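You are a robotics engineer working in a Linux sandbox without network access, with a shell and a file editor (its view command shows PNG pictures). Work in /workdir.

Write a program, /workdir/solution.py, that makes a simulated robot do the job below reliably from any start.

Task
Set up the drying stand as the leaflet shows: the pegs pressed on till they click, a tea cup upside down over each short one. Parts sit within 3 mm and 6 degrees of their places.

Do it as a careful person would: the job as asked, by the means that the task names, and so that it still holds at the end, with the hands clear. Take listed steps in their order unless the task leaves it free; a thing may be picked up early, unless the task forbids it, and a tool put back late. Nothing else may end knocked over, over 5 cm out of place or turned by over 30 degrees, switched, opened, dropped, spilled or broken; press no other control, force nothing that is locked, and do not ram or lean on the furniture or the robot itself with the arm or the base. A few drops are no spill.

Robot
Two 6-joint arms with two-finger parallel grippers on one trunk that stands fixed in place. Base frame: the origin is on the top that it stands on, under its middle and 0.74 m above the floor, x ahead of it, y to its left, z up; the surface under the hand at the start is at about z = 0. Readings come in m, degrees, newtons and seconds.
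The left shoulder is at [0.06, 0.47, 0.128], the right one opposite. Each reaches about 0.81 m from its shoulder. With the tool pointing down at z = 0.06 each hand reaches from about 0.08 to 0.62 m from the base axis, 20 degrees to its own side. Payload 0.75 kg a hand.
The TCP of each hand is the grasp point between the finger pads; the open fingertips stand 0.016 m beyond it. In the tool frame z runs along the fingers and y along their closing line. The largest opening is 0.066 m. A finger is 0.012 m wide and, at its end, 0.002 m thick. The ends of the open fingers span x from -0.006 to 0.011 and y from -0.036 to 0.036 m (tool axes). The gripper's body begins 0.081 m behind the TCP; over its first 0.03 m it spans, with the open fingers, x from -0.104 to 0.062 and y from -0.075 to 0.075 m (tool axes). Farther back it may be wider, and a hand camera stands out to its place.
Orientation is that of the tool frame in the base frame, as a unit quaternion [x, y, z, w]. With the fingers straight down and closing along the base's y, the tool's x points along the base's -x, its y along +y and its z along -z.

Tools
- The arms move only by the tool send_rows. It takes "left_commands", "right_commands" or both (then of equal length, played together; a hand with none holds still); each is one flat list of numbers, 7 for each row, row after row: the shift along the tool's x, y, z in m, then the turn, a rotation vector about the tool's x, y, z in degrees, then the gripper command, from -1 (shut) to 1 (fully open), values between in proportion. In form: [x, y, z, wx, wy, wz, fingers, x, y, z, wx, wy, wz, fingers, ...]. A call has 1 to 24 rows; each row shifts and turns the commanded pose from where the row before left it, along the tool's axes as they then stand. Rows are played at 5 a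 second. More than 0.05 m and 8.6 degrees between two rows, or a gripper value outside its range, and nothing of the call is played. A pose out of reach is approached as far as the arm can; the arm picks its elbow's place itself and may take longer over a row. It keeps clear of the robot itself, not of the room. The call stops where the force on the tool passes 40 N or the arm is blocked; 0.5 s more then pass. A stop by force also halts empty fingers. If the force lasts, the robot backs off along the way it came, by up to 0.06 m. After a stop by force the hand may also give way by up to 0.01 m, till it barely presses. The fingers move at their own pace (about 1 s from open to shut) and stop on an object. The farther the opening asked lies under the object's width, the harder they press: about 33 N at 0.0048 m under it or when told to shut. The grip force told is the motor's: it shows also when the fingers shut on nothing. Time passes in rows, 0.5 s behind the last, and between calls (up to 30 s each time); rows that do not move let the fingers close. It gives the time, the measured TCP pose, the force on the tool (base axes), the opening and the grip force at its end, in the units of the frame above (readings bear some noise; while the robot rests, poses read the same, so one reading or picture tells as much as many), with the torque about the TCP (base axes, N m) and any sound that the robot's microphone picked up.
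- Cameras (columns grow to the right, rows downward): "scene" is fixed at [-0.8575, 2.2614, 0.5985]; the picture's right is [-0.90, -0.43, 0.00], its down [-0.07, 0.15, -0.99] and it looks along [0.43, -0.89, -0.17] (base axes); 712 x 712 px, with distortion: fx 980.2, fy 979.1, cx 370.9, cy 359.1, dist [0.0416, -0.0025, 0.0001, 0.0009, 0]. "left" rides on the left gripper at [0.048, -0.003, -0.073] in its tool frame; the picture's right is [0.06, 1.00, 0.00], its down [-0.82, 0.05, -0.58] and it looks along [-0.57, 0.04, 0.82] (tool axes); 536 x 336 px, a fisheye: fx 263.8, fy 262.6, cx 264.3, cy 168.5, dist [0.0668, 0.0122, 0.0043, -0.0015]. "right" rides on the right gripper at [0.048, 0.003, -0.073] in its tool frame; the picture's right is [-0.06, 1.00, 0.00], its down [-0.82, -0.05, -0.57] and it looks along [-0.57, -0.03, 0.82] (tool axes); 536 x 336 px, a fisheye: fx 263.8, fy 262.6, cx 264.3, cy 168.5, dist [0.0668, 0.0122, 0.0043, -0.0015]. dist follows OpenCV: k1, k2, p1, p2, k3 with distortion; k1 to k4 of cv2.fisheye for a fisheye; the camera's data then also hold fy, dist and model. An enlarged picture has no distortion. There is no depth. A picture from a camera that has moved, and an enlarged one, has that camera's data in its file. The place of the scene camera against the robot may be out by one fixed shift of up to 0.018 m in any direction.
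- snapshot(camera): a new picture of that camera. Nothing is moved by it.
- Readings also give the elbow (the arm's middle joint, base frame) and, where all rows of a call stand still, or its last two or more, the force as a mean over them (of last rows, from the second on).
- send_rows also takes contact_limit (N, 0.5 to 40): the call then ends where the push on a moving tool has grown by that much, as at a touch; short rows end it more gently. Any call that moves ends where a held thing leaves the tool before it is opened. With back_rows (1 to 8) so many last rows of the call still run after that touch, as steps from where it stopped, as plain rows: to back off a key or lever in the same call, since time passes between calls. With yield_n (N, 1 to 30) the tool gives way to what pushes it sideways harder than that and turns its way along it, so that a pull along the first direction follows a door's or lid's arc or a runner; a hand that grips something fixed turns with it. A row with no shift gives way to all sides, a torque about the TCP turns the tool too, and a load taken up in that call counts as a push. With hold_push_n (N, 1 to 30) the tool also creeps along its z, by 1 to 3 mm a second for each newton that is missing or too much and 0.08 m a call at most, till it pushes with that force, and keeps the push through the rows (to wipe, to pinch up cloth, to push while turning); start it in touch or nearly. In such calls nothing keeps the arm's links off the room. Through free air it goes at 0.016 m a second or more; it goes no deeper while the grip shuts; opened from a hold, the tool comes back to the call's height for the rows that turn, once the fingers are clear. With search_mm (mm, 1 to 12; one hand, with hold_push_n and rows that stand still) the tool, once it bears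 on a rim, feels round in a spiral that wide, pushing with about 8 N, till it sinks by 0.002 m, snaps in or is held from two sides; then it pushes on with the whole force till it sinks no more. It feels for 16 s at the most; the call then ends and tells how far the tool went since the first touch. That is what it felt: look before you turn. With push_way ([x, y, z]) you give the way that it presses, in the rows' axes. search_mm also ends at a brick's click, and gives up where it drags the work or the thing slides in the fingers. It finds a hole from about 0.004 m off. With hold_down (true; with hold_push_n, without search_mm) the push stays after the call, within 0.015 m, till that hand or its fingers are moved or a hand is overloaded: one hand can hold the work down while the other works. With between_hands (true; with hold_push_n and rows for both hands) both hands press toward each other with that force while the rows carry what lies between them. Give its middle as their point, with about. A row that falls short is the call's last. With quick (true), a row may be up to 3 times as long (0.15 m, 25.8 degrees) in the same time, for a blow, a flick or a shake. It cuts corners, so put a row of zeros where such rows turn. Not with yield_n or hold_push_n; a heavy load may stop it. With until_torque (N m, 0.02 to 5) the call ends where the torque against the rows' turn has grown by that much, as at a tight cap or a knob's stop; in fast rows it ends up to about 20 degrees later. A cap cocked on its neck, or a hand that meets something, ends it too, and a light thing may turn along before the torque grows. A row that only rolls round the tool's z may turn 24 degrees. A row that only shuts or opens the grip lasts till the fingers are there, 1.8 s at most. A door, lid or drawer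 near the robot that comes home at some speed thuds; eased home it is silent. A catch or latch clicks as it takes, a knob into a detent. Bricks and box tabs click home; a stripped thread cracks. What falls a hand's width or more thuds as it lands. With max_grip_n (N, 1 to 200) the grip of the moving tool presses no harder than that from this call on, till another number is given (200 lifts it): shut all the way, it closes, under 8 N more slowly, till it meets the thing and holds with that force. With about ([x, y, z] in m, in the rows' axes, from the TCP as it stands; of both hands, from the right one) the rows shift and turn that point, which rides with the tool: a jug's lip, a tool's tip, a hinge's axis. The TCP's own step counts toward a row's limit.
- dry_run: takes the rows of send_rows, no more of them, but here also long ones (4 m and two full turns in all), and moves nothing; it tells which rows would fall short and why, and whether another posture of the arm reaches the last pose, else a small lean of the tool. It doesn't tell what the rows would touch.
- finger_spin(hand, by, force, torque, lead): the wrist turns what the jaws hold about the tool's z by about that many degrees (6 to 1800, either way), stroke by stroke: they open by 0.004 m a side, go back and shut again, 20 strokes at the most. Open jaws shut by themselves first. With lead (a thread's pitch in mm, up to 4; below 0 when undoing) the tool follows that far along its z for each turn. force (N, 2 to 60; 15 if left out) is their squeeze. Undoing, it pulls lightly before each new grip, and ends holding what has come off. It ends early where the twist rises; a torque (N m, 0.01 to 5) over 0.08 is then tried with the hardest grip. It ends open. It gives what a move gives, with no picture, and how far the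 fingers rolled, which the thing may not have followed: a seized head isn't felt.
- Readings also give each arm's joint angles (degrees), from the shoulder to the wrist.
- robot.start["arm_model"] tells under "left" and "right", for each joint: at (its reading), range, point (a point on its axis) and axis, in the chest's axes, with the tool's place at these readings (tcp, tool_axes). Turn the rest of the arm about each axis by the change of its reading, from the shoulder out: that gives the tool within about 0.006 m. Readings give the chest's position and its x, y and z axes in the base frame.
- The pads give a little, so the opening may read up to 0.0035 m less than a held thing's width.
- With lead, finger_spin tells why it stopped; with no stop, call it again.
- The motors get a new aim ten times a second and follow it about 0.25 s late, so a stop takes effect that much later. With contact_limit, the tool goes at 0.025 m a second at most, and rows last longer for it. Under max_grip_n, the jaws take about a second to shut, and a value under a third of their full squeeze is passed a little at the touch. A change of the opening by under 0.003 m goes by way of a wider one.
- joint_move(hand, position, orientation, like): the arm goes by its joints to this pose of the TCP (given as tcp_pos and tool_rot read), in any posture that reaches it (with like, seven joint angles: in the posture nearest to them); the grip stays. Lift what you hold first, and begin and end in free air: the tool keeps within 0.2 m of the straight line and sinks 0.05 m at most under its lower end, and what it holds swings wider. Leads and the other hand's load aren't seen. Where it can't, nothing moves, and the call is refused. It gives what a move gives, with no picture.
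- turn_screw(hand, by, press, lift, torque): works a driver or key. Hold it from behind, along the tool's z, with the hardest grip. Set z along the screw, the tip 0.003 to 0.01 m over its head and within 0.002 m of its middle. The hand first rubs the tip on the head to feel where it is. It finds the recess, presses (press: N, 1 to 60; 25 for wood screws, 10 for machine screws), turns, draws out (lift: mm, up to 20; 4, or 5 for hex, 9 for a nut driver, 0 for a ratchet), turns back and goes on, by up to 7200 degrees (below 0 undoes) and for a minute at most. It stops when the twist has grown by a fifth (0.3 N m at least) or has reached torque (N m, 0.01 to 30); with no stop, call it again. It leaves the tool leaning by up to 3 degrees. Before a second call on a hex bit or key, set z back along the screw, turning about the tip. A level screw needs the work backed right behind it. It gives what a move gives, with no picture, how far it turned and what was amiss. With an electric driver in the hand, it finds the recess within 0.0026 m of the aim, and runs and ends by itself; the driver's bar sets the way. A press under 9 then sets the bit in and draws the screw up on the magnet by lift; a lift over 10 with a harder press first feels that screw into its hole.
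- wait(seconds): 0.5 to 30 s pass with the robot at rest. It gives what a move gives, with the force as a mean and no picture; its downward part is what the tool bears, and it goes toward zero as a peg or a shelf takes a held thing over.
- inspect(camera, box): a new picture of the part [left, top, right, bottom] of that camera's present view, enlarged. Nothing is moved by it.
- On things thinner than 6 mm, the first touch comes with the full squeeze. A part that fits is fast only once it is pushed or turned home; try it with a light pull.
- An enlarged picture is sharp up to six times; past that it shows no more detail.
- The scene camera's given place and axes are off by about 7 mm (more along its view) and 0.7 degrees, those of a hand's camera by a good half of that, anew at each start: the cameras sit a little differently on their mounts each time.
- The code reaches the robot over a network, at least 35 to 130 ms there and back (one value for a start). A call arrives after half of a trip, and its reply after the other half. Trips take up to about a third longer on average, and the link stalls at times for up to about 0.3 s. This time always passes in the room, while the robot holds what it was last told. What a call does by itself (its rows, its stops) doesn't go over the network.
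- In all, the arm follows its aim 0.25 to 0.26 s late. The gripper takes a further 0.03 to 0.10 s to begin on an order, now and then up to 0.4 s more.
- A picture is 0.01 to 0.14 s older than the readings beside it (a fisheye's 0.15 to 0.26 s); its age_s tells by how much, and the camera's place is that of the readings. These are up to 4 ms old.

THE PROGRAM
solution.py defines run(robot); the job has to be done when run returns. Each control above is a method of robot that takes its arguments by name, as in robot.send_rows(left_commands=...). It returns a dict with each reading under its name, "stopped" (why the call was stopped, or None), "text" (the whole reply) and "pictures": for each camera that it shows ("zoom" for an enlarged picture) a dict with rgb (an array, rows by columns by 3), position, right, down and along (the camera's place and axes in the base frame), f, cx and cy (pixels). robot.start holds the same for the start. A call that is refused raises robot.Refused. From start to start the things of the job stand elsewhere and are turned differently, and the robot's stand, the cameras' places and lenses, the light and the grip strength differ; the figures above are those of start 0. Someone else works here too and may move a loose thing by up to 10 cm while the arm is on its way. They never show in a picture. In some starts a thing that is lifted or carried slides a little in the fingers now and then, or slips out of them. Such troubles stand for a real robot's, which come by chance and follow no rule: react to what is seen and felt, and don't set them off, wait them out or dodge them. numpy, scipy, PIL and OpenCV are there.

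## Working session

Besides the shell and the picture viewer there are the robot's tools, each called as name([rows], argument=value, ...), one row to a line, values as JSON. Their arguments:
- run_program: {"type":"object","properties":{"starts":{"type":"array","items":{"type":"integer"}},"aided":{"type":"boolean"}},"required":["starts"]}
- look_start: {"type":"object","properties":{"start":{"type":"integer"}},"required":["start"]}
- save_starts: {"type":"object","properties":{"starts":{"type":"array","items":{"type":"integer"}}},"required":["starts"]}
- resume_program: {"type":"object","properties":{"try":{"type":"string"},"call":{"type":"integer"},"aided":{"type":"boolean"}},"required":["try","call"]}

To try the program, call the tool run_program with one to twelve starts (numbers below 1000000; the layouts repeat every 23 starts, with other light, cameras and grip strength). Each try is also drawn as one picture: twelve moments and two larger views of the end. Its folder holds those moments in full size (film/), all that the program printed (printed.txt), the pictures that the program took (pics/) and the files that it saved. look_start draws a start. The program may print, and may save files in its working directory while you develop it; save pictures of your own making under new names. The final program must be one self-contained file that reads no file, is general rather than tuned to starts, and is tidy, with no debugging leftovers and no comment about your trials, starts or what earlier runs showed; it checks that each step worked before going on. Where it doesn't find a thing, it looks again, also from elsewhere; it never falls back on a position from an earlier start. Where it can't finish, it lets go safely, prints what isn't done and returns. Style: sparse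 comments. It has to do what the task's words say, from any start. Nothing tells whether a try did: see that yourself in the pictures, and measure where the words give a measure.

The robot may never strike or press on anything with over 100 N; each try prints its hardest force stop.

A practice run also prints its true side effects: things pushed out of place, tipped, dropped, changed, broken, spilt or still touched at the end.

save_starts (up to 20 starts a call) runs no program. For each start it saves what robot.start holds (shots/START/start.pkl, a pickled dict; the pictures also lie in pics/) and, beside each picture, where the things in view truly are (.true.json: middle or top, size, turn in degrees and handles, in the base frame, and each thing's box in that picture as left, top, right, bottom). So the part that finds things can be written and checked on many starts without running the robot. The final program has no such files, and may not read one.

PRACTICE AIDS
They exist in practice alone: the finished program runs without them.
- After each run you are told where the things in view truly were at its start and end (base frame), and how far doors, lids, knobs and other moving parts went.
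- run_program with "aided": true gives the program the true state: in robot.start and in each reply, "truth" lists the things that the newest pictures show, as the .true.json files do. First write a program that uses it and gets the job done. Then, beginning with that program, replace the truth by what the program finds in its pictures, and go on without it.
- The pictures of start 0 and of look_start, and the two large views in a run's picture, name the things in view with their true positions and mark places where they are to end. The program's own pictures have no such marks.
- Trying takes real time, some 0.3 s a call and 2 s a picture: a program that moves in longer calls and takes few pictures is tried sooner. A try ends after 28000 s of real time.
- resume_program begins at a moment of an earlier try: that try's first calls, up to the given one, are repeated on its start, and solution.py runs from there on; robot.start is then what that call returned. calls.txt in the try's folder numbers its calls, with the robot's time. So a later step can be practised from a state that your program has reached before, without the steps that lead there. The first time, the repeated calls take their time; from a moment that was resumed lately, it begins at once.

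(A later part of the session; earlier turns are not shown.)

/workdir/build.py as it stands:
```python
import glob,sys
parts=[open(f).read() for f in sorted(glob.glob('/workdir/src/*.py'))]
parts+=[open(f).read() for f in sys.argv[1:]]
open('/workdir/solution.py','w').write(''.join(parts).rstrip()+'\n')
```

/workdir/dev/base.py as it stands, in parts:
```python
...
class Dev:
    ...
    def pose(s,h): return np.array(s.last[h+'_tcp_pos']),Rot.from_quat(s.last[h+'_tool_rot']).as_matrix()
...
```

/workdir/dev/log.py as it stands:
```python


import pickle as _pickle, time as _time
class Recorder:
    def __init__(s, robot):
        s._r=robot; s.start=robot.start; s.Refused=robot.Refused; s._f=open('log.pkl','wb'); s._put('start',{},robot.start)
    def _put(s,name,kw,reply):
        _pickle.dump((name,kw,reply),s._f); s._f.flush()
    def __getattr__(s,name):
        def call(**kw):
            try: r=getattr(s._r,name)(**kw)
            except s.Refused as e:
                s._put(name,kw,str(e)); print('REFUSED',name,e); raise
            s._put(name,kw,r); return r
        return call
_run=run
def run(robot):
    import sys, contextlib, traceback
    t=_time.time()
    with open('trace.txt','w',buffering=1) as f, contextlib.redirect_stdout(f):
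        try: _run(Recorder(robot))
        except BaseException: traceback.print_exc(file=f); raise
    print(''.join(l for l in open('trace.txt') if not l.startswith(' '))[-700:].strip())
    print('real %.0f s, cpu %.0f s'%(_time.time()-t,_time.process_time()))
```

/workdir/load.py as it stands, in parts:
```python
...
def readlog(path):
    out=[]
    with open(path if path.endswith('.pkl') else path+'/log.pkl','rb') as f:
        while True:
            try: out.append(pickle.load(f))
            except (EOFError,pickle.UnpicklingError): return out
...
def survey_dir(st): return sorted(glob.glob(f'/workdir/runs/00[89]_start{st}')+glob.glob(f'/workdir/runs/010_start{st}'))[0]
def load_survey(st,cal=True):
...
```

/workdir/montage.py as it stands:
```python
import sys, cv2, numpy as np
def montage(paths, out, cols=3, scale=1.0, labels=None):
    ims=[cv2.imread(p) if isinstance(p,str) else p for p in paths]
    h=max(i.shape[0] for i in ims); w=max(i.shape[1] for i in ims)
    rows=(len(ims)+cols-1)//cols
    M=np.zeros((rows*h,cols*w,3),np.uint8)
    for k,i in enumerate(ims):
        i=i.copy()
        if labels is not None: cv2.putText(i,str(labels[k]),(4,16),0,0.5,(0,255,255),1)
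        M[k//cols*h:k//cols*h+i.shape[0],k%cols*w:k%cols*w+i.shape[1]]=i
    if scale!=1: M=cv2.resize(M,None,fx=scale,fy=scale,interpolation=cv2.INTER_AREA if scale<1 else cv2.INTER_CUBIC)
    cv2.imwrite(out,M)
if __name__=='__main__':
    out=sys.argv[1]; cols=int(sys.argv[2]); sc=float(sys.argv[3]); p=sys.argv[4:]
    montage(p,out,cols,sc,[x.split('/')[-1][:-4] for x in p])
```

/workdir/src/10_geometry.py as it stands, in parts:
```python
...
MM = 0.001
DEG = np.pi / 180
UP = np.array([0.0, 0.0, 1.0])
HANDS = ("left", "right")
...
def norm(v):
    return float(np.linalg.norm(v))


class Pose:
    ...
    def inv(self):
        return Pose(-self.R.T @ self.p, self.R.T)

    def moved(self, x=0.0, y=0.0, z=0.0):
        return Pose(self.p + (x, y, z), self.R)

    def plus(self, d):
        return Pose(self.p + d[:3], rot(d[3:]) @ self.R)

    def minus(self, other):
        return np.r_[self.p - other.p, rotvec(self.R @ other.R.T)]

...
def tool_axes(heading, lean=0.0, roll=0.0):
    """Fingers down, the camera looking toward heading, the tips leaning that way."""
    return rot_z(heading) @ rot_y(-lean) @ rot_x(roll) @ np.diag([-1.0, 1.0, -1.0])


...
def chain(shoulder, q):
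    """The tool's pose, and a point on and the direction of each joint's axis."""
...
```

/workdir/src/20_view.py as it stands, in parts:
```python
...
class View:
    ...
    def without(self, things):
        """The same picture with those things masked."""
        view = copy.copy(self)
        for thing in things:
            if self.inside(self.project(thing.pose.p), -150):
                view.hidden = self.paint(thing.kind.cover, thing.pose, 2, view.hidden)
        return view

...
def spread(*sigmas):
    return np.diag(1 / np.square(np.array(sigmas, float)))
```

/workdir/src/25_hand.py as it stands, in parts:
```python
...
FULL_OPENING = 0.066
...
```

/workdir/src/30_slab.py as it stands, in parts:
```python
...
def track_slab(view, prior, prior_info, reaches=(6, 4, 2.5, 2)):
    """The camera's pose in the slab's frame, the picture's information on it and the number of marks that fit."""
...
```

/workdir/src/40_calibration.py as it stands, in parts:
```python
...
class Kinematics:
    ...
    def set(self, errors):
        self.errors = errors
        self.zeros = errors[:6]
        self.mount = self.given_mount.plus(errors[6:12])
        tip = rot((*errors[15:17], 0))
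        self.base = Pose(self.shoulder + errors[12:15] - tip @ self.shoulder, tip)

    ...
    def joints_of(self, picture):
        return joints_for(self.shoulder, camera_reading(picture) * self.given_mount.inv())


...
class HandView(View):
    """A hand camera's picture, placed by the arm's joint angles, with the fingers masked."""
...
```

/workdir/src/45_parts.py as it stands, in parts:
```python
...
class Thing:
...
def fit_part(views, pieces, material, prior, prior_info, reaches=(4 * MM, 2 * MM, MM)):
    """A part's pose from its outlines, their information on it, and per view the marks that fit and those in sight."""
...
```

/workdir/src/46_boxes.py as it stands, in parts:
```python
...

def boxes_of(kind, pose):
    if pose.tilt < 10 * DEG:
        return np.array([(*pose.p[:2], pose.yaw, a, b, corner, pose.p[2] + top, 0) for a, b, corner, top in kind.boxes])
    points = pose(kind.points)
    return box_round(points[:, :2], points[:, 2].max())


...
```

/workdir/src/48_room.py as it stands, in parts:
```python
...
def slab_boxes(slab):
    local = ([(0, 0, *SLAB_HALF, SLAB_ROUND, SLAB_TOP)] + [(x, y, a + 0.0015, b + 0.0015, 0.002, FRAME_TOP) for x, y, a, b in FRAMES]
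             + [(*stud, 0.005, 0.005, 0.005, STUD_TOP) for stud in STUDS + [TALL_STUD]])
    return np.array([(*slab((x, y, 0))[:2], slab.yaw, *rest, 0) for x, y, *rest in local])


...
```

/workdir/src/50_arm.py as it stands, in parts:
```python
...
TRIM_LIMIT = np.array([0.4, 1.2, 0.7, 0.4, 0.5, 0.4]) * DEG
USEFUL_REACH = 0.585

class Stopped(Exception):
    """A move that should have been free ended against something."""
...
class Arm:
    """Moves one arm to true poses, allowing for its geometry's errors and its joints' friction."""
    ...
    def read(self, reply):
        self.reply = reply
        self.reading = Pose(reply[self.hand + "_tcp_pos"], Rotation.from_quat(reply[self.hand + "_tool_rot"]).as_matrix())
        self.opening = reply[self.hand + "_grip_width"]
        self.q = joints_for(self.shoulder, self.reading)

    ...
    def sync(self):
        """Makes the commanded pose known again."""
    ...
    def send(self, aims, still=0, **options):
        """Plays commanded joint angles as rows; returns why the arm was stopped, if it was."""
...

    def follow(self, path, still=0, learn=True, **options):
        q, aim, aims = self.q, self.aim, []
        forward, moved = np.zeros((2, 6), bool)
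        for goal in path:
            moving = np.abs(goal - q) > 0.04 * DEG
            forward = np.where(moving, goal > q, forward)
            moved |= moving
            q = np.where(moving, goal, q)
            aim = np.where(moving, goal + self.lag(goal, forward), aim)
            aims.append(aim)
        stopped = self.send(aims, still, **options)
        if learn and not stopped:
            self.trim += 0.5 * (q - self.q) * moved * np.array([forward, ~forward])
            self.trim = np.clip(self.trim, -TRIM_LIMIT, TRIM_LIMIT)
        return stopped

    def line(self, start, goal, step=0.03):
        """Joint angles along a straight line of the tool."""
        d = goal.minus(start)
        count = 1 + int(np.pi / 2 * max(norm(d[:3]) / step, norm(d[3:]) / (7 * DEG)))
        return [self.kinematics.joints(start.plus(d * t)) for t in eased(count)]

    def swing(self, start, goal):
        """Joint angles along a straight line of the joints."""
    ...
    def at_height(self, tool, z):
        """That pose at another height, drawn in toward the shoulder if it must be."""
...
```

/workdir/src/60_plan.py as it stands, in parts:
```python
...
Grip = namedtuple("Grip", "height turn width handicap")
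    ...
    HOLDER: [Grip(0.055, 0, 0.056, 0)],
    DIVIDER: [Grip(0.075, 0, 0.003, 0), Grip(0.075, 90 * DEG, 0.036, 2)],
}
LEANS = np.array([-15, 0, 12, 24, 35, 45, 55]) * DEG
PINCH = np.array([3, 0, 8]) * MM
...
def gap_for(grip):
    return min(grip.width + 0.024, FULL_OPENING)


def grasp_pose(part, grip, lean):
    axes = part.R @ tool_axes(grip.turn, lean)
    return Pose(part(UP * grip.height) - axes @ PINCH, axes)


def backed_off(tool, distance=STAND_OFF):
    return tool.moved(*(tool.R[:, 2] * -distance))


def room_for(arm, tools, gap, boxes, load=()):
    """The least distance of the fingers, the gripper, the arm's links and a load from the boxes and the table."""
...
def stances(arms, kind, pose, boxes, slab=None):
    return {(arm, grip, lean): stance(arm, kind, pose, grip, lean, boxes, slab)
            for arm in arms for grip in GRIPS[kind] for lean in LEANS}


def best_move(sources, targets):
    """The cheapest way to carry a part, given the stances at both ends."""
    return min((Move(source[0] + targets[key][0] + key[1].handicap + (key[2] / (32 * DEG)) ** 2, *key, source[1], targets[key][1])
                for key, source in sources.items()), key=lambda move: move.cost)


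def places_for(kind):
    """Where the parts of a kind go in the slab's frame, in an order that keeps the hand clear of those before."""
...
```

```bash
cd /workdir; export OMP_NUM_THREADS=1 OPENBLAS_NUM_THREADS=1
python - <<'E'
s=open('/workdir/src/46_boxes.py').read()
s=s.replace('''    if pose.tilt < 10 * DEG:
''','''    if pose.tilt < 10 * DEG and kind is HOLDER:
        return np.array([(*pose((x, y, 0))[:2], pose.yaw, a, b, 0, pose.p[2] + top, 0) for x, y, a, b, top in HOLDER_WALLS])
    if pose.tilt < 10 * DEG:
''')
s=s.replace('def boxes_of','''HOLDER_WALLS = np.array([(0, 0, 35, 28, 55), (33.5, 0, 1.5, 28, 70), (-33.5, 0, 1.5, 28, 70),
                         (0, 25, 35, 3, 70), (0, -25, 35, 3, 70)]) * MM


def boxes_of''')
open('/workdir/src/46_boxes.py','w').write(s)
s=open('/workdir/src/60_plan.py').read()
s=s.replace('Grip(0.075, 0, 0.003, 0), Grip(0.075, 90 * DEG, 0.036, 2)','Grip(0.075, 0, 0.003, 0), Grip(0.08, 90 * DEG, 0.036, 0)').replace('[-15, 0, 12,','[-28, -15, 0, 12,')
s=s.replace('return min(grip.width + 0.024, FULL_OPENING)','return min(grip.width + 0.022, FULL_OPENING)')
open('/workdir/src/60_plan.py','w').write(s)
E
(python t26.py 0 1 2 3 4 5 6 7 8 9 10 11 > tmp/o1 2>&1 & python t26.py 12 13 14 15 16 17 18 19 20 21 22 > tmp/o2 2>&1; wait); cat tmp/o1 tmp/o2 | awk -F'|' '{print $1,$2,$6}'; python - <<'E'
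exec(open('/workdir/load.py').read())
L=readlog(survey_dir(0))
r=[r for n,k,r in L if n=='send_rows'][3]
print({k:v for k,v in r.items() if k!='pictures'})
E
```

```text
0 13s    R-15:0 R0:0 R0:0 R12:0   R0:0 
1 11s    L24:1 R12:0 R0:0 R0:0   R45:6 
2 12s    L-15:1 R12:0 R0:0 R0:0   R35:7 
3 12s    L12:0 R12:0 R0:0 R-28:1   L45:8 
4 13s    R12:0 R0:0 R-15:0 R0:0   R35:5 
5 12s    R12:0 R0:0 R0:0 R0:0   R-15:3 
6 12s    L0:0 L-15:0 R12:0 R0:0   L-28:1 
7 11s    L-28:3 R0:0 R0:0 R0:0   R12:0 
8 12s    L12:0 R-15:0 R0:0 R0:0   R-28:2 
9 11s    L-15:0 R12:0 R0:0 R0:0   R-15:1 
10 12s    L24:1 R12:0 R0:0 R0:0   R24:2 
11 11s    R12:0 R0:0 R0:0 R0:0   R35:4 
12 13s    L12:0 L-28:3 R-15:0 R0:0   R24:5 
13 12s    R-15:0 R0:0 R0:0 R0:0   R0:0 
14 12s    R0:0 R0:0 R0:0 R-15:1   R0:0 
15 12s    L-15:0 R12:0 R-15:0 R0:0   L-28:3 
16 12s    L-15:0 R0:0 R0:0 R12:0   R12:0 
17 11s    L12:0 R-15:0 R0:0 R0:0   R12:3 
18 12s    L12:0 R-15:0 R0:0 R0:0   L35:4 
19 12s    L-15:0 R-15:1 R0:0 R24:1   L35:4 
20 11s    L35:2 R0:0 R0:0 R0:0   R12:3 
21 11s    R-15:0 R12:0 R0:0 R0:0   R24:4 
22 11s    L24:1 R12:0 R0:0 R0:0   R12:0 
{'stopped': None, 'text': "time_s: 15.5\nleft_tcp_pos: [0.2982, 0.4693, 0.2782]\nleft_tool_rot: [-0.002, 1.0, -0.001, -0.003]\nleft_contact_force: [7.0, -1.1, 3.9]\nleft_mean force: [7.92, -0.77, 4.26]\nleft_wrist_torque: [-0.06, 0.12, 0.02]\nleft_grip_width: 0.066\nleft_gripper_force: 0.3\nleft_joint angles: [0.2, -21.9, 0.0, 102.4, 0.1, 99.8, 0.4]\nleft_elbow: [0.0003, 0.4723, 0.4272]\nright_tcp_pos: [0.3385, -0.4211, 0.1553]\nright_tool_rot: [-0.621, 0.741, 0.168, 0.195]\nright_contact_force: [1.1, -1.2, 6.3]\nright_mean force: [1.99, -0.17, 6.38]\nright_wrist_torque: [0.01, 0.27, 0.15]\nright_grip_width: 0.0661\nright_gripper_force: 0.1\nright_joint angles: [-10.6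, -13.9, 0.0, 124.3, 31.3, 73.0, -100.9]\nright_elbow: [0.0453, -0.4659, 0.4333]\nright joints allow a turn about the tool's z of: [270.0, -70.0]\nchest position: [-0.0001, 0.0, 0.1279]\nchest axes: [[1.0, 0.0, 0.0], [0.0, 1.0, 0.0], [0.0, 0.0, 1.0]]", 'time_s': 15.5, 'left_tcp_pos': [0.2982, 0.4693, 0.2782], 'left_tool_rot': [-0.002, 1.0, -0.001, -0.003], 'left_contact_force': [7.0, -1.1, 3.9], 'left_mean force': [7.92, -0.77, 4.26], 'left_wrist_torque': [-0.06, 0.12, 0.02], 'left_grip_width': 0.066, 'left_gripper_force': 0.3, 'left_joint angles': [0.2, -21.9, 0.0, 102.4, 0.1, 99.8, 0.4], 'left_elbow': [0.0003, 0.4723, 0.4272], 'right_tcp_pos': [0.3385, -0.4211, 0.1553], 'right_tool_rot': [-0.621, 0.741, 0.168, 0.195], 'right_contact_force': [1.1, -1.2, 6.3], 'right_mean force': [1.99, -0.17, 6.38], 'right_wrist_torque': [0.01, 0.27, 0.15], 'right_grip_width': 0.0661, 'right_gripper_force': 0.1, 'right_joint angles': [-10.6, -13.9, 0.0, 124.3, 31.3, 73.0, -100.9], 'right_elbow': [0.0453, -0.4659, 0.4333], "right joints allow a turn about the tool's z of": [270.0, -70.0], 'chest position': [-0.0001, 0.0, 0.1279], 'chest axes': [[1.0, 0.0, 0.0], [0.0, 1.0, 0.0], [0.0, 0.0, 1.0]]}
```

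```bash
cd /workdir; export OMP_NUM_THREADS=1 OPENBLAS_NUM_THREADS=1
python - <<'E'
s=open('src/50_arm.py').read()
s=s.replace('USEFUL_REACH =','STIFFNESS = np.array([43, 265, 227, 78, 37, 10.4])\nUSEFUL_REACH =')
s=s.replace('''    def follow(self, path, still=0, learn=True, **options):''','''    def follow(self, path, still=0, learn=0.5, **options):''')
s=s.replace('''        if learn and not stopped:
            self.trim += 0.5 * (q''','''        if not stopped:
            self.trim += learn * (q''')
s=s.replace('''    def line(self''','''    def fingers(self, gap):
        self.gap = gap
        self.send([], 1)

    def jacobian(self, point):
        _, points, axes = chain(self.shoulder, self.q + self.kinematics.zeros)
        return np.c_[np.cross(axes, self.kinematics.base.inv()(point) - points), axes].T

    def pushing(self, point, force):
        """The aim at which the arm, held up where it is, presses on a point with that force."""
        torque = force @ self.jacobian(point)[:3]
        share = np.clip(torque / STIFFNESS / (0.3 * DEG), -1, 1)
        lag = self.lag(self.q, True) * (1 + share) / 2 + self.lag(self.q, False) * (1 - share) / 2
        return self.q + lag + torque / STIFFNESS

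    def line(self''')
open('src/50_arm.py','w').write(s)
E
cat > src/70_job.py <<'E'
# -------------------------------------------------------------------- the job

# Where the hands look from: x, y, z, heading, lean, roll.
LOOKS = {
    "right": [(0.34, -0.42, 0.16, 80, 30, 0), (0.46, -0.35, 0.27, 60, 30, -15), (0.37, -0.2, 0.19, 140, -20, 15),
              (0.4, -0.18, 0.18, 160, 30, 0), (0.33, -0.01, 0.26, 90, 30, 0), (0.23, 0.01, 0.16, 10, 30, 15),
              (0.25, -0.13, 0.17, -20, 30, 15), (0.29, -0.07, 0.19, -50, -20, -15), (0.24, -0.12, 0.19, -70, -20, 0),
              (0.3, -0.32, 0.26, -60, 30, 0), (0.41, -0.28, 0.24, -90, -10, 0), (0.28, -0.46, 0.3, -100, -20, 0),
              (0.31, -0.55, 0.28, 0, -20, 0), (0.46, -0.51, 0.28, 90, -20, 0)],
    "left": [(0.31, 0.24, 0.26, 30, -10, 0), (0.27, 0.11, 0.26, 30, -20, 0), (0.22, 0.09, 0.23, 0, 30, 0),
             (0.19, 0.01, 0.23, -10, -10, -15), (0.38, 0.12, 0.24, -70, 30, 15), (0.41, 0.08, 0.25, -80, 30, -15),
             (0.37, 0.11, 0.24, -160, 30, 15), (0.33, 0.09, 0.22, 170, -20, -15), (0.21, 0.38, 0.28, -110, -20, 0),
             (0.49, 0.42, 0.25, -90, 0, 0)]}
PARK = {"left": Pose((0.3, 0.45, 0.28), tool_axes(0)), "right": Pose((0.3, -0.48, 0.26), tool_axes(0))}
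ORDER = (PEG, CUP, HOOP, HOLDER, DIVIDER, TALL_PEG)
# How far above its seat a part first meets what receives it.
ENTRY = {PEG: 0.012, TALL_PEG: 0.012, CUP: 0.048, HOOP: 0.008, HOLDER: 0.008, DIVIDER: 0.067}


def show(d):
    return np.round(d * ([1e3] * 3 + [1 / DEG] * 3), 1)


class Job:
    def __init__(self, robot):
        self.robot = robot
        self.arms = [Arm(robot, hand) for hand in HANDS]
        self.things, self.room, self.slab, self.gains = [], None, None, {}

    def obstacles(self, but=None):
        return np.vstack([self.room, slab_boxes(self.slab), *(boxes_of(t.kind, t.pose) for t in self.things if t is not but)])

    def view(self, arm, picture):
        return HandView(picture, self.gains[arm.hand], arm.hand, arm.kinematics, arm.kinematics.joints_of(picture), arm.opening)

    def look(self, arm):
        return self.view(arm, self.robot.snapshot(camera=arm.hand)["pictures"][arm.hand])

    def travel(self, arm, goal, carried=None, held=None):
        """Goes over everything on the table to a pose."""
        start, boxes = arm.tool, self.obstacles(carried)
        load = [held(carried.kind.points)] if carried else []

        def room(tools):
            return room_for(arm, tools, max(arm.opening, 0.02) // 0.004 * 0.004 + 0.004, boxes, load)
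        wanted = min(0.025, room([start]), room([goal])) - 0.002
        best = (-np.inf, None)
        for z in max(start.p[2], goal.p[2]) + np.arange(0, 0.26, 0.02):
            up, down = arm.at_height(start, z), arm.at_height(goal, z)
            path = arm.swing(up, down)
            free = room([arm.kinematics.tool(q) for q in path]) if len(path) < 30 else 0
            ends = [a.plus(b.minus(a) * t) for a, b in ((start, up), (goal, down)) for t in (0.3, 0.6)]
            score = min(free - 0.022, room(ends) - wanted)
            if score > best[0] + 0.001:
                best = (score, (arm.line(start, up) if z > start.p[2] + 0.005 else []) + path
                        + (arm.line(down, goal) if z > goal.p[2] + 0.001 else []), z)
            if score >= 0:
                break
        stopped = arm.follow(best[1], still=2)
        print(" travel", arm.hand, "z %.2f score %.3f" % (best[2], best[0]), stopped, show(arm.tool.minus(goal)), arm.reply["time_s"])
        if stopped:
            raise Stopped(stopped)

    def use(self, arm):
        for other in self.arms:
            if other is not arm and norm(other.tool.p - PARK[other.hand].p) > 0.03:
                self.travel(other, PARK[other.hand])

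    def plan(self, kind):
        loose = [t for t in self.things if t.kind is kind and t.place is None]
        places = places_for(kind)[kind.count - len(loose):]
        sources = [stances(self.arms, kind, t.pose, self.obstacles(t)) for t in loose]
        targets = [stances(self.arms, kind, self.slab * p, self.obstacles(loose[0] if len(loose) == 1 else None), self.slab) for p in places]
        moves = [[best_move(s, t) for t in targets] for s in sources]
        order = min(permutations(range(len(loose))), key=lambda o: sum(moves[i][j].cost * (1 if j else 1.5) for j, i in enumerate(o)))
        return loose[order[0]], places[0], moves[order[0]][0]

    def pick(self, thing, move):
        arm, grip, kind = move.arm, move.grip, thing.kind
        arm.gap = gap_for(grip)
        self.travel(arm, backed_off(grasp_pose(move.source, grip, move.lean)))
        view = self.look(arm)
        others = [t for t in self.things if t is not thing and norm(t.pose.p - view.pose.p) < norm(thing.pose.p - view.pose.p)]
        part, _, tally = fit_part([view.without(others)], kind.pieces, kind.material, move.source,
                                  spread(0.005, 0.005, 0.2 * MM, 0.1 * DEG, 0.1 * DEG, 0.1))
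        print(" refit", show(part.minus(move.source)), tally)
        record("pick", thing, part, view)
        tool = grasp_pose(part, grip, move.lean)
        stopped = arm.follow(arm.line(arm.tool, tool, 0.02), still=1)
        print(" down", stopped, show(arm.tool.minus(tool)))
        arm.fingers(0)
        print(" grip", arm.opening, arm.reply[arm.hand + "_gripper_force"], show(arm.tool.minus(tool)))
        held = arm.tool.inv() * part
        held = held.moved(y=-held(UP * grip.height)[1])
        arm.follow(arm.line(arm.tool, arm.tool.moved(z=0.03), 0.02))
        return held

    def measure(self, arm, thing, grip, held):
        view = self.look(arm)
        kind, middle = thing.kind, Pose(UP * grip.height)
        axes = np.kron(np.eye(2), view.tool.R)
        prior = view.tool * held * middle
        pose, info, tally = fit_part([view], [piece - middle.p for piece in kind.pieces], kind.material, prior,
                                     axes @ spread(2 * MM, 0.4 * MM, 1.5 * MM, 1 * DEG, 3 * DEG, 3 * DEG) @ axes.T, (5 * MM, 2.5 * MM, 1.2 * MM))
        pose = pose * middle.inv()
        print(" inhand", show(axes.T @ (pose * middle).minus(prior)), "foot", show(pose.minus(view.tool * held))[:3], tally, arm.opening)
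        record("held", thing, pose, view)
        thing.pose = pose
        expected = self.slab.inv() * view.pose
        camera, info, marks = track_slab(view.without(self.things), expected, spread(*[2 * MM] * 3, *[0.3 * DEG] * 3), (5, 3, 2))
        drift = self.slab * camera * view.pose.inv()
        print(" slab", marks, show(camera.minus(expected)), "at foot", np.round((drift(pose.p) - pose.p) * 1e3, 1))
        return view.tool.inv() * pose, drift

    def put(self, thing, move, held):
        arm, kind = move.arm, thing.kind
        self.travel(arm, (move.target * held.inv()).moved(z=ENTRY[kind] + 0.025), thing, held)
        held, drift = self.measure(arm, thing, move.grip, held)
        target = move.target
        goal = target * held.inv()

        def report(name, stopped):
            print(" " + name, stopped, show((arm.tool * held).minus(target)), np.round((arm.aim - arm.q) / DEG, 2),
                  arm.reply[arm.hand + "_contact_force"], [l for l in arm.reply["text"].split("\n") if "ound" in l])
        report("near", arm.follow(arm.line(arm.tool, goal.moved(z=ENTRY[kind] + 0.012), 0.01), still=1, learn=1))
        report("entry", arm.follow(arm.line(arm.tool, goal.moved(z=ENTRY[kind] + 0.003), 0.01), still=1, learn=1))
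        record("entry", thing, arm.tool * held, self.look(arm))
        report("seat", arm.follow(arm.line(arm.tool, goal, 0.008), still=1, learn=0))
        for force in (4, 10, 16, 22, 28) if kind in (PEG, TALL_PEG) else (3, 8):
            report("push %d" % force, arm.send([arm.pushing((arm.tool * held).p, -UP * force)], 1))
            if (arm.tool * held).p[2] < target.p[2] + 0.0005:
                break
        report("ease", arm.send([arm.pushing((arm.tool * held).p, -UP * 1.0)], 1))
        self.measure(arm, thing, move.grip, held)
        arm.fingers(gap_for(move.grip))
        report("open", None)
        thing.pose = target
        arm.follow(arm.line(arm.tool, backed_off(arm.tool), 0.02), still=2)
        view = self.look(arm)
        part, _, tally = fit_part([view], kind.pieces, kind.material, target, spread(0.003, 0.003, 0.003, 1 * DEG, 1 * DEG, 0.1))
        record("placed", thing, part, view)
        print(" placed", show(part.minus(target)), tally)

    def work(self):
        for kind in ORDER:
            for _ in range(kind.count):
                thing, place, move = self.plan(kind)
                print(kind.name, move.arm.hand, "cost %.1f lean %.0f turn %.0f" % (move.cost, move.lean / DEG, move.grip.turn / DEG), np.round(thing.pose.p, 3))
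                self.use(move.arm)
                held = self.pick(thing, move)
                self.put(thing, move, held)
                thing.place = place
        self.use(None)
E
cat > dev/skip.py <<'E'


import os, pickle
_rec=[]
def record(name,thing,pose,view):
    with open('rec.pkl','ab') as f: pickle.dump((name,thing.kind.name,(pose.p,pose.R),view.hand,view.q,view.opening),f)
def run(robot):
    st=int(os.getcwd().split('start')[-1])
    job=Job(robot); c=pickle.load(open(f'/workdir/tmp/cal{st}.pkl','rb')); job.slab=Pose(*c['slab'])
    job.gains=pickle.load(open(f'/workdir/tmp/gains{st}.pkl','rb'))
    for a in job.arms: a.kinematics.set(c[a.hand]); a.sync()
    KN={k.name:k for k in KINDS}
    job.things=[Thing(KN[n],Pose(p,R)) for n,p,R in pickle.load(open(f'/workdir/tmp/found{st}.pkl','rb'))]
    job.room=pickle.load(open(f'/workdir/tmp/room{st}.pkl','rb'))
    job.work()
E
python - <<'E'
exec(open('/workdir/load.py').read())
for st in range(23): pickle.dump(load_survey(st)[3],open(f'/workdir/tmp/gains{st}.pkl','wb'))
E
python build.py dev/skip.py dev/log.py; python -c "import solution"
```

```text
(no output)
```

run_program(starts=[9,13])

```text
start 9: the program ran to its end; ended at 476 s after 302 calls; force stops 4, the hardest at 40 N; side effects: none; picture: runs/011_start9/film.png
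truly, at the start (base frame, m): stone slab middle [0.372, -0.108, 0.016], turned -89.0 degrees; small tea cup middle [0.347, -0.32, 0.03], turned 91.0 degrees; saucer hoop middle [0.265, 0.182, 0.038], turned -54.0 degrees; small tea cup middle [0.337, -0.413, 0.03], turned 81.0 degrees; saucer hoop middle [0.331, 0.083, 0.038], turned -99.0 degrees; small tea cup middle [0.549, -0.303, 0.03], turned 126.0 degrees; saucer hoop middle [0.439, 0.266, 0.038], turned -94.0 degrees; small tea cup middle [0.462, -0.351, 0.03], turned 108.0 degrees; saucer hoop middle [0.449, 0.212, 0.038], turned -91.0 degrees; spoon holder middle [0.523, -0.517, 0.035], turned -115.0 degrees; teal divider middle [0.189, 0.07, 0.05], turned -124.0 degrees; short peg middle [0.433, 0.143, 0.024], turned -103.0 degrees; short peg middle [0.054, -0.124, 0.024], turned -159.0 degrees; short peg middle [0.155, -0.261, 0.024], turned -63.0 degrees; short peg middle [0.173, -0.344, 0.024], turned -147.0 degrees; tall flask peg middle [0.23, -0.507, 0.055], turned -110.0 degrees
truly, at the end (base frame, m): stone slab middle [0.372, -0.108, 0.016], turned -89.0 degrees; small tea cup middle [0.423, -0.223, 0.05], turned -110.0 degrees; saucer hoop middle [0.329, -0.089, 0.058], turned -89.0 degrees; small tea cup middle [0.419, -0.069, 0.05], turned 130.0 degrees; saucer hoop middle [0.328, -0.053, 0.058], turned -89.0 degrees; small tea cup middle [0.421, -0.146, 0.05], turned -118.0 degrees; saucer hoop middle [0.327, 0.019, 0.058], turned -89.0 degrees; small tea cup middle [0.417, 0.006, 0.05], turned -63.0 degrees; saucer hoop middle [0.328, -0.017, 0.058], turned -89.0 degrees; spoon holder middle [0.334, -0.131, 0.064], turned -91.0 degrees; teal divider middle [0.334, -0.145, 0.121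], turned 1.0 degrees; tall flask peg middle [0.332, -0.23, 0.08], turned -7.0 degrees; clear housing middle [0.338, 0.445, 0.049], turned 90.0 degrees; clear housing middle [0.243, 0.445, 0.049], turned 90.0 degrees; swan neck spout middle [0.286, 0.36, 0.078], turned 0.0 degrees; clear housing middle [0.433, 0.445, 0.049], turned 90.0 degrees
eg right cost 0.0 lean 0 turn 0 [ 0.175 -0.346  0.001]
cup right cost 0.8 lean -15 turn 0 [ 0.464 -0.349 -0.001]
cup right cost 0.2 lean 12 turn 0 [ 0.34  -0.413 -0.001]
cup right cost 0.0 lean 0 turn 0 [ 0.551 -0.3   -0.001]
cup right cost 0.0 lean 0 turn 0 [ 0.349 -0.32  -0.001]
hoop left cost 1.5 lean 24 turn 90 [ 0.261  0.182 -0.   ]
hoop left cost 0.4 lean -15 turn 90 [ 0.329  0.083 -0.001]
hoop left cost 0.2 lean 12 turn 90 [ 0.445  0.213 -0.   ]
hoop left cost 0.2 lean 12 turn 90 [ 0.435  0.268 -0.   ]
spoon holder right cost 0.4 lean 0 turn 0 [ 0.528 -0.515  0.   ]
divider right cost 1.3 lean -15 turn 0 [0.187 0.069 0.005]
tall peg right cost 0.0 lean 0 turn 0 [ 0.235 -0.509 -0.001]
real 828 s, cpu 27 s

start 13: the program crashed; ended at 382 s after 246 calls; force stops 4, the hardest at 40 N; side effects: none; picture: runs/011_start13/film.png
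truly, at the start (base frame, m): 
truly, at the end (base frame, m): stone slab middle [0.379, -0.2, 0.016], turned -89.0 degrees; small tea cup middle [0.426, -0.084, 0.05], turned -140.0 degrees; saucer hoop middle [0.334, -0.108, 0.058], turned 91.0 degrees; small tea cup middle [0.428, -0.316, 0.05], turned 171.0 degrees; saucer hoop middle [0.336, -0.181, 0.058], turned -89.0 degrees; small tea cup middle [0.426, -0.24, 0.05], turned 128.0 degrees; saucer hoop middle [0.333, -0.073, 0.058], turned 91.0 degrees; small tea cup middle [0.425, -0.162, 0.05], turned -175.0 degrees; saucer hoop middle [0.336, -0.145, 0.058], turned 91.0 degrees; spoon holder middle [0.235, -0.428, 0.035], turned 103.0 degrees; teal divider middle [0.125, 0.0, 0.05], turned -80.0 degrees; tall flask peg middle [0.234, -0.307, 0.055], turned 45.0 degrees; small slotted block middle [0.125, 0.0, 0.01], turned -80.0 degrees; stand leaflet middle [0.605, -0.138, 0.133], turned -88.0 degrees; swan neck spout middle [0.286, 0.26, 0.078], turned 0.0 degrees; clear housing middle [0.338, 0.345, 0.049], turned 90.0 degrees
Traceback (most recent call last):
  File "solution.py", line 1349, in run
    try: _run(Recorder(robot))
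         ~~~~^^^^^^^^^^^^^^^^^
  File "solution.py", line 1328, in run
    job.work()
    ~~~~~~~~^^
  File "solution.py", line 1310, in work
    held = self.pick(thing, move)
  File "solution.py", line 1241, in pick
    self.travel(arm, backed_off(grasp_pose(move.source, grip, move.lean)))
    ~~~~~~~~~~~^^^^^^^^^^^^^^^^^^^^^^^^^^^^^^^^^^^^^^^^^^^^^^^^^^^^^^^^^^^
  File "solution.py", line 1219, in travel
    stopped = arm.follow(best[1], still=2)
  File "solution.py", line 1010, in follow
    stopped = self.send(aims, still, **options)
  File "solution.py", line 994, in send
    self.read(self.robot.send_rows(**{self.hand + "_commands": np.ravel(rows[i:i + 24]).tolist()}, **options))
              ~~~~~~~~~~~~~~~~~~~~^^^^^^^^^^^^^^^^^^^^^^^^^^^^^^^^^^^^^^^^^^^^^^^^^^^^^^^^^^^^^^^^^^^^^^^^^^^
  File "solution.py", line 1339, in call
    try: r=getattr(s._r,name)(**kw)
           ~~~~~~~~~~~~~~~~~~^^^^^^
Refused: row 9 steps farther than a row can; nothing moved
```

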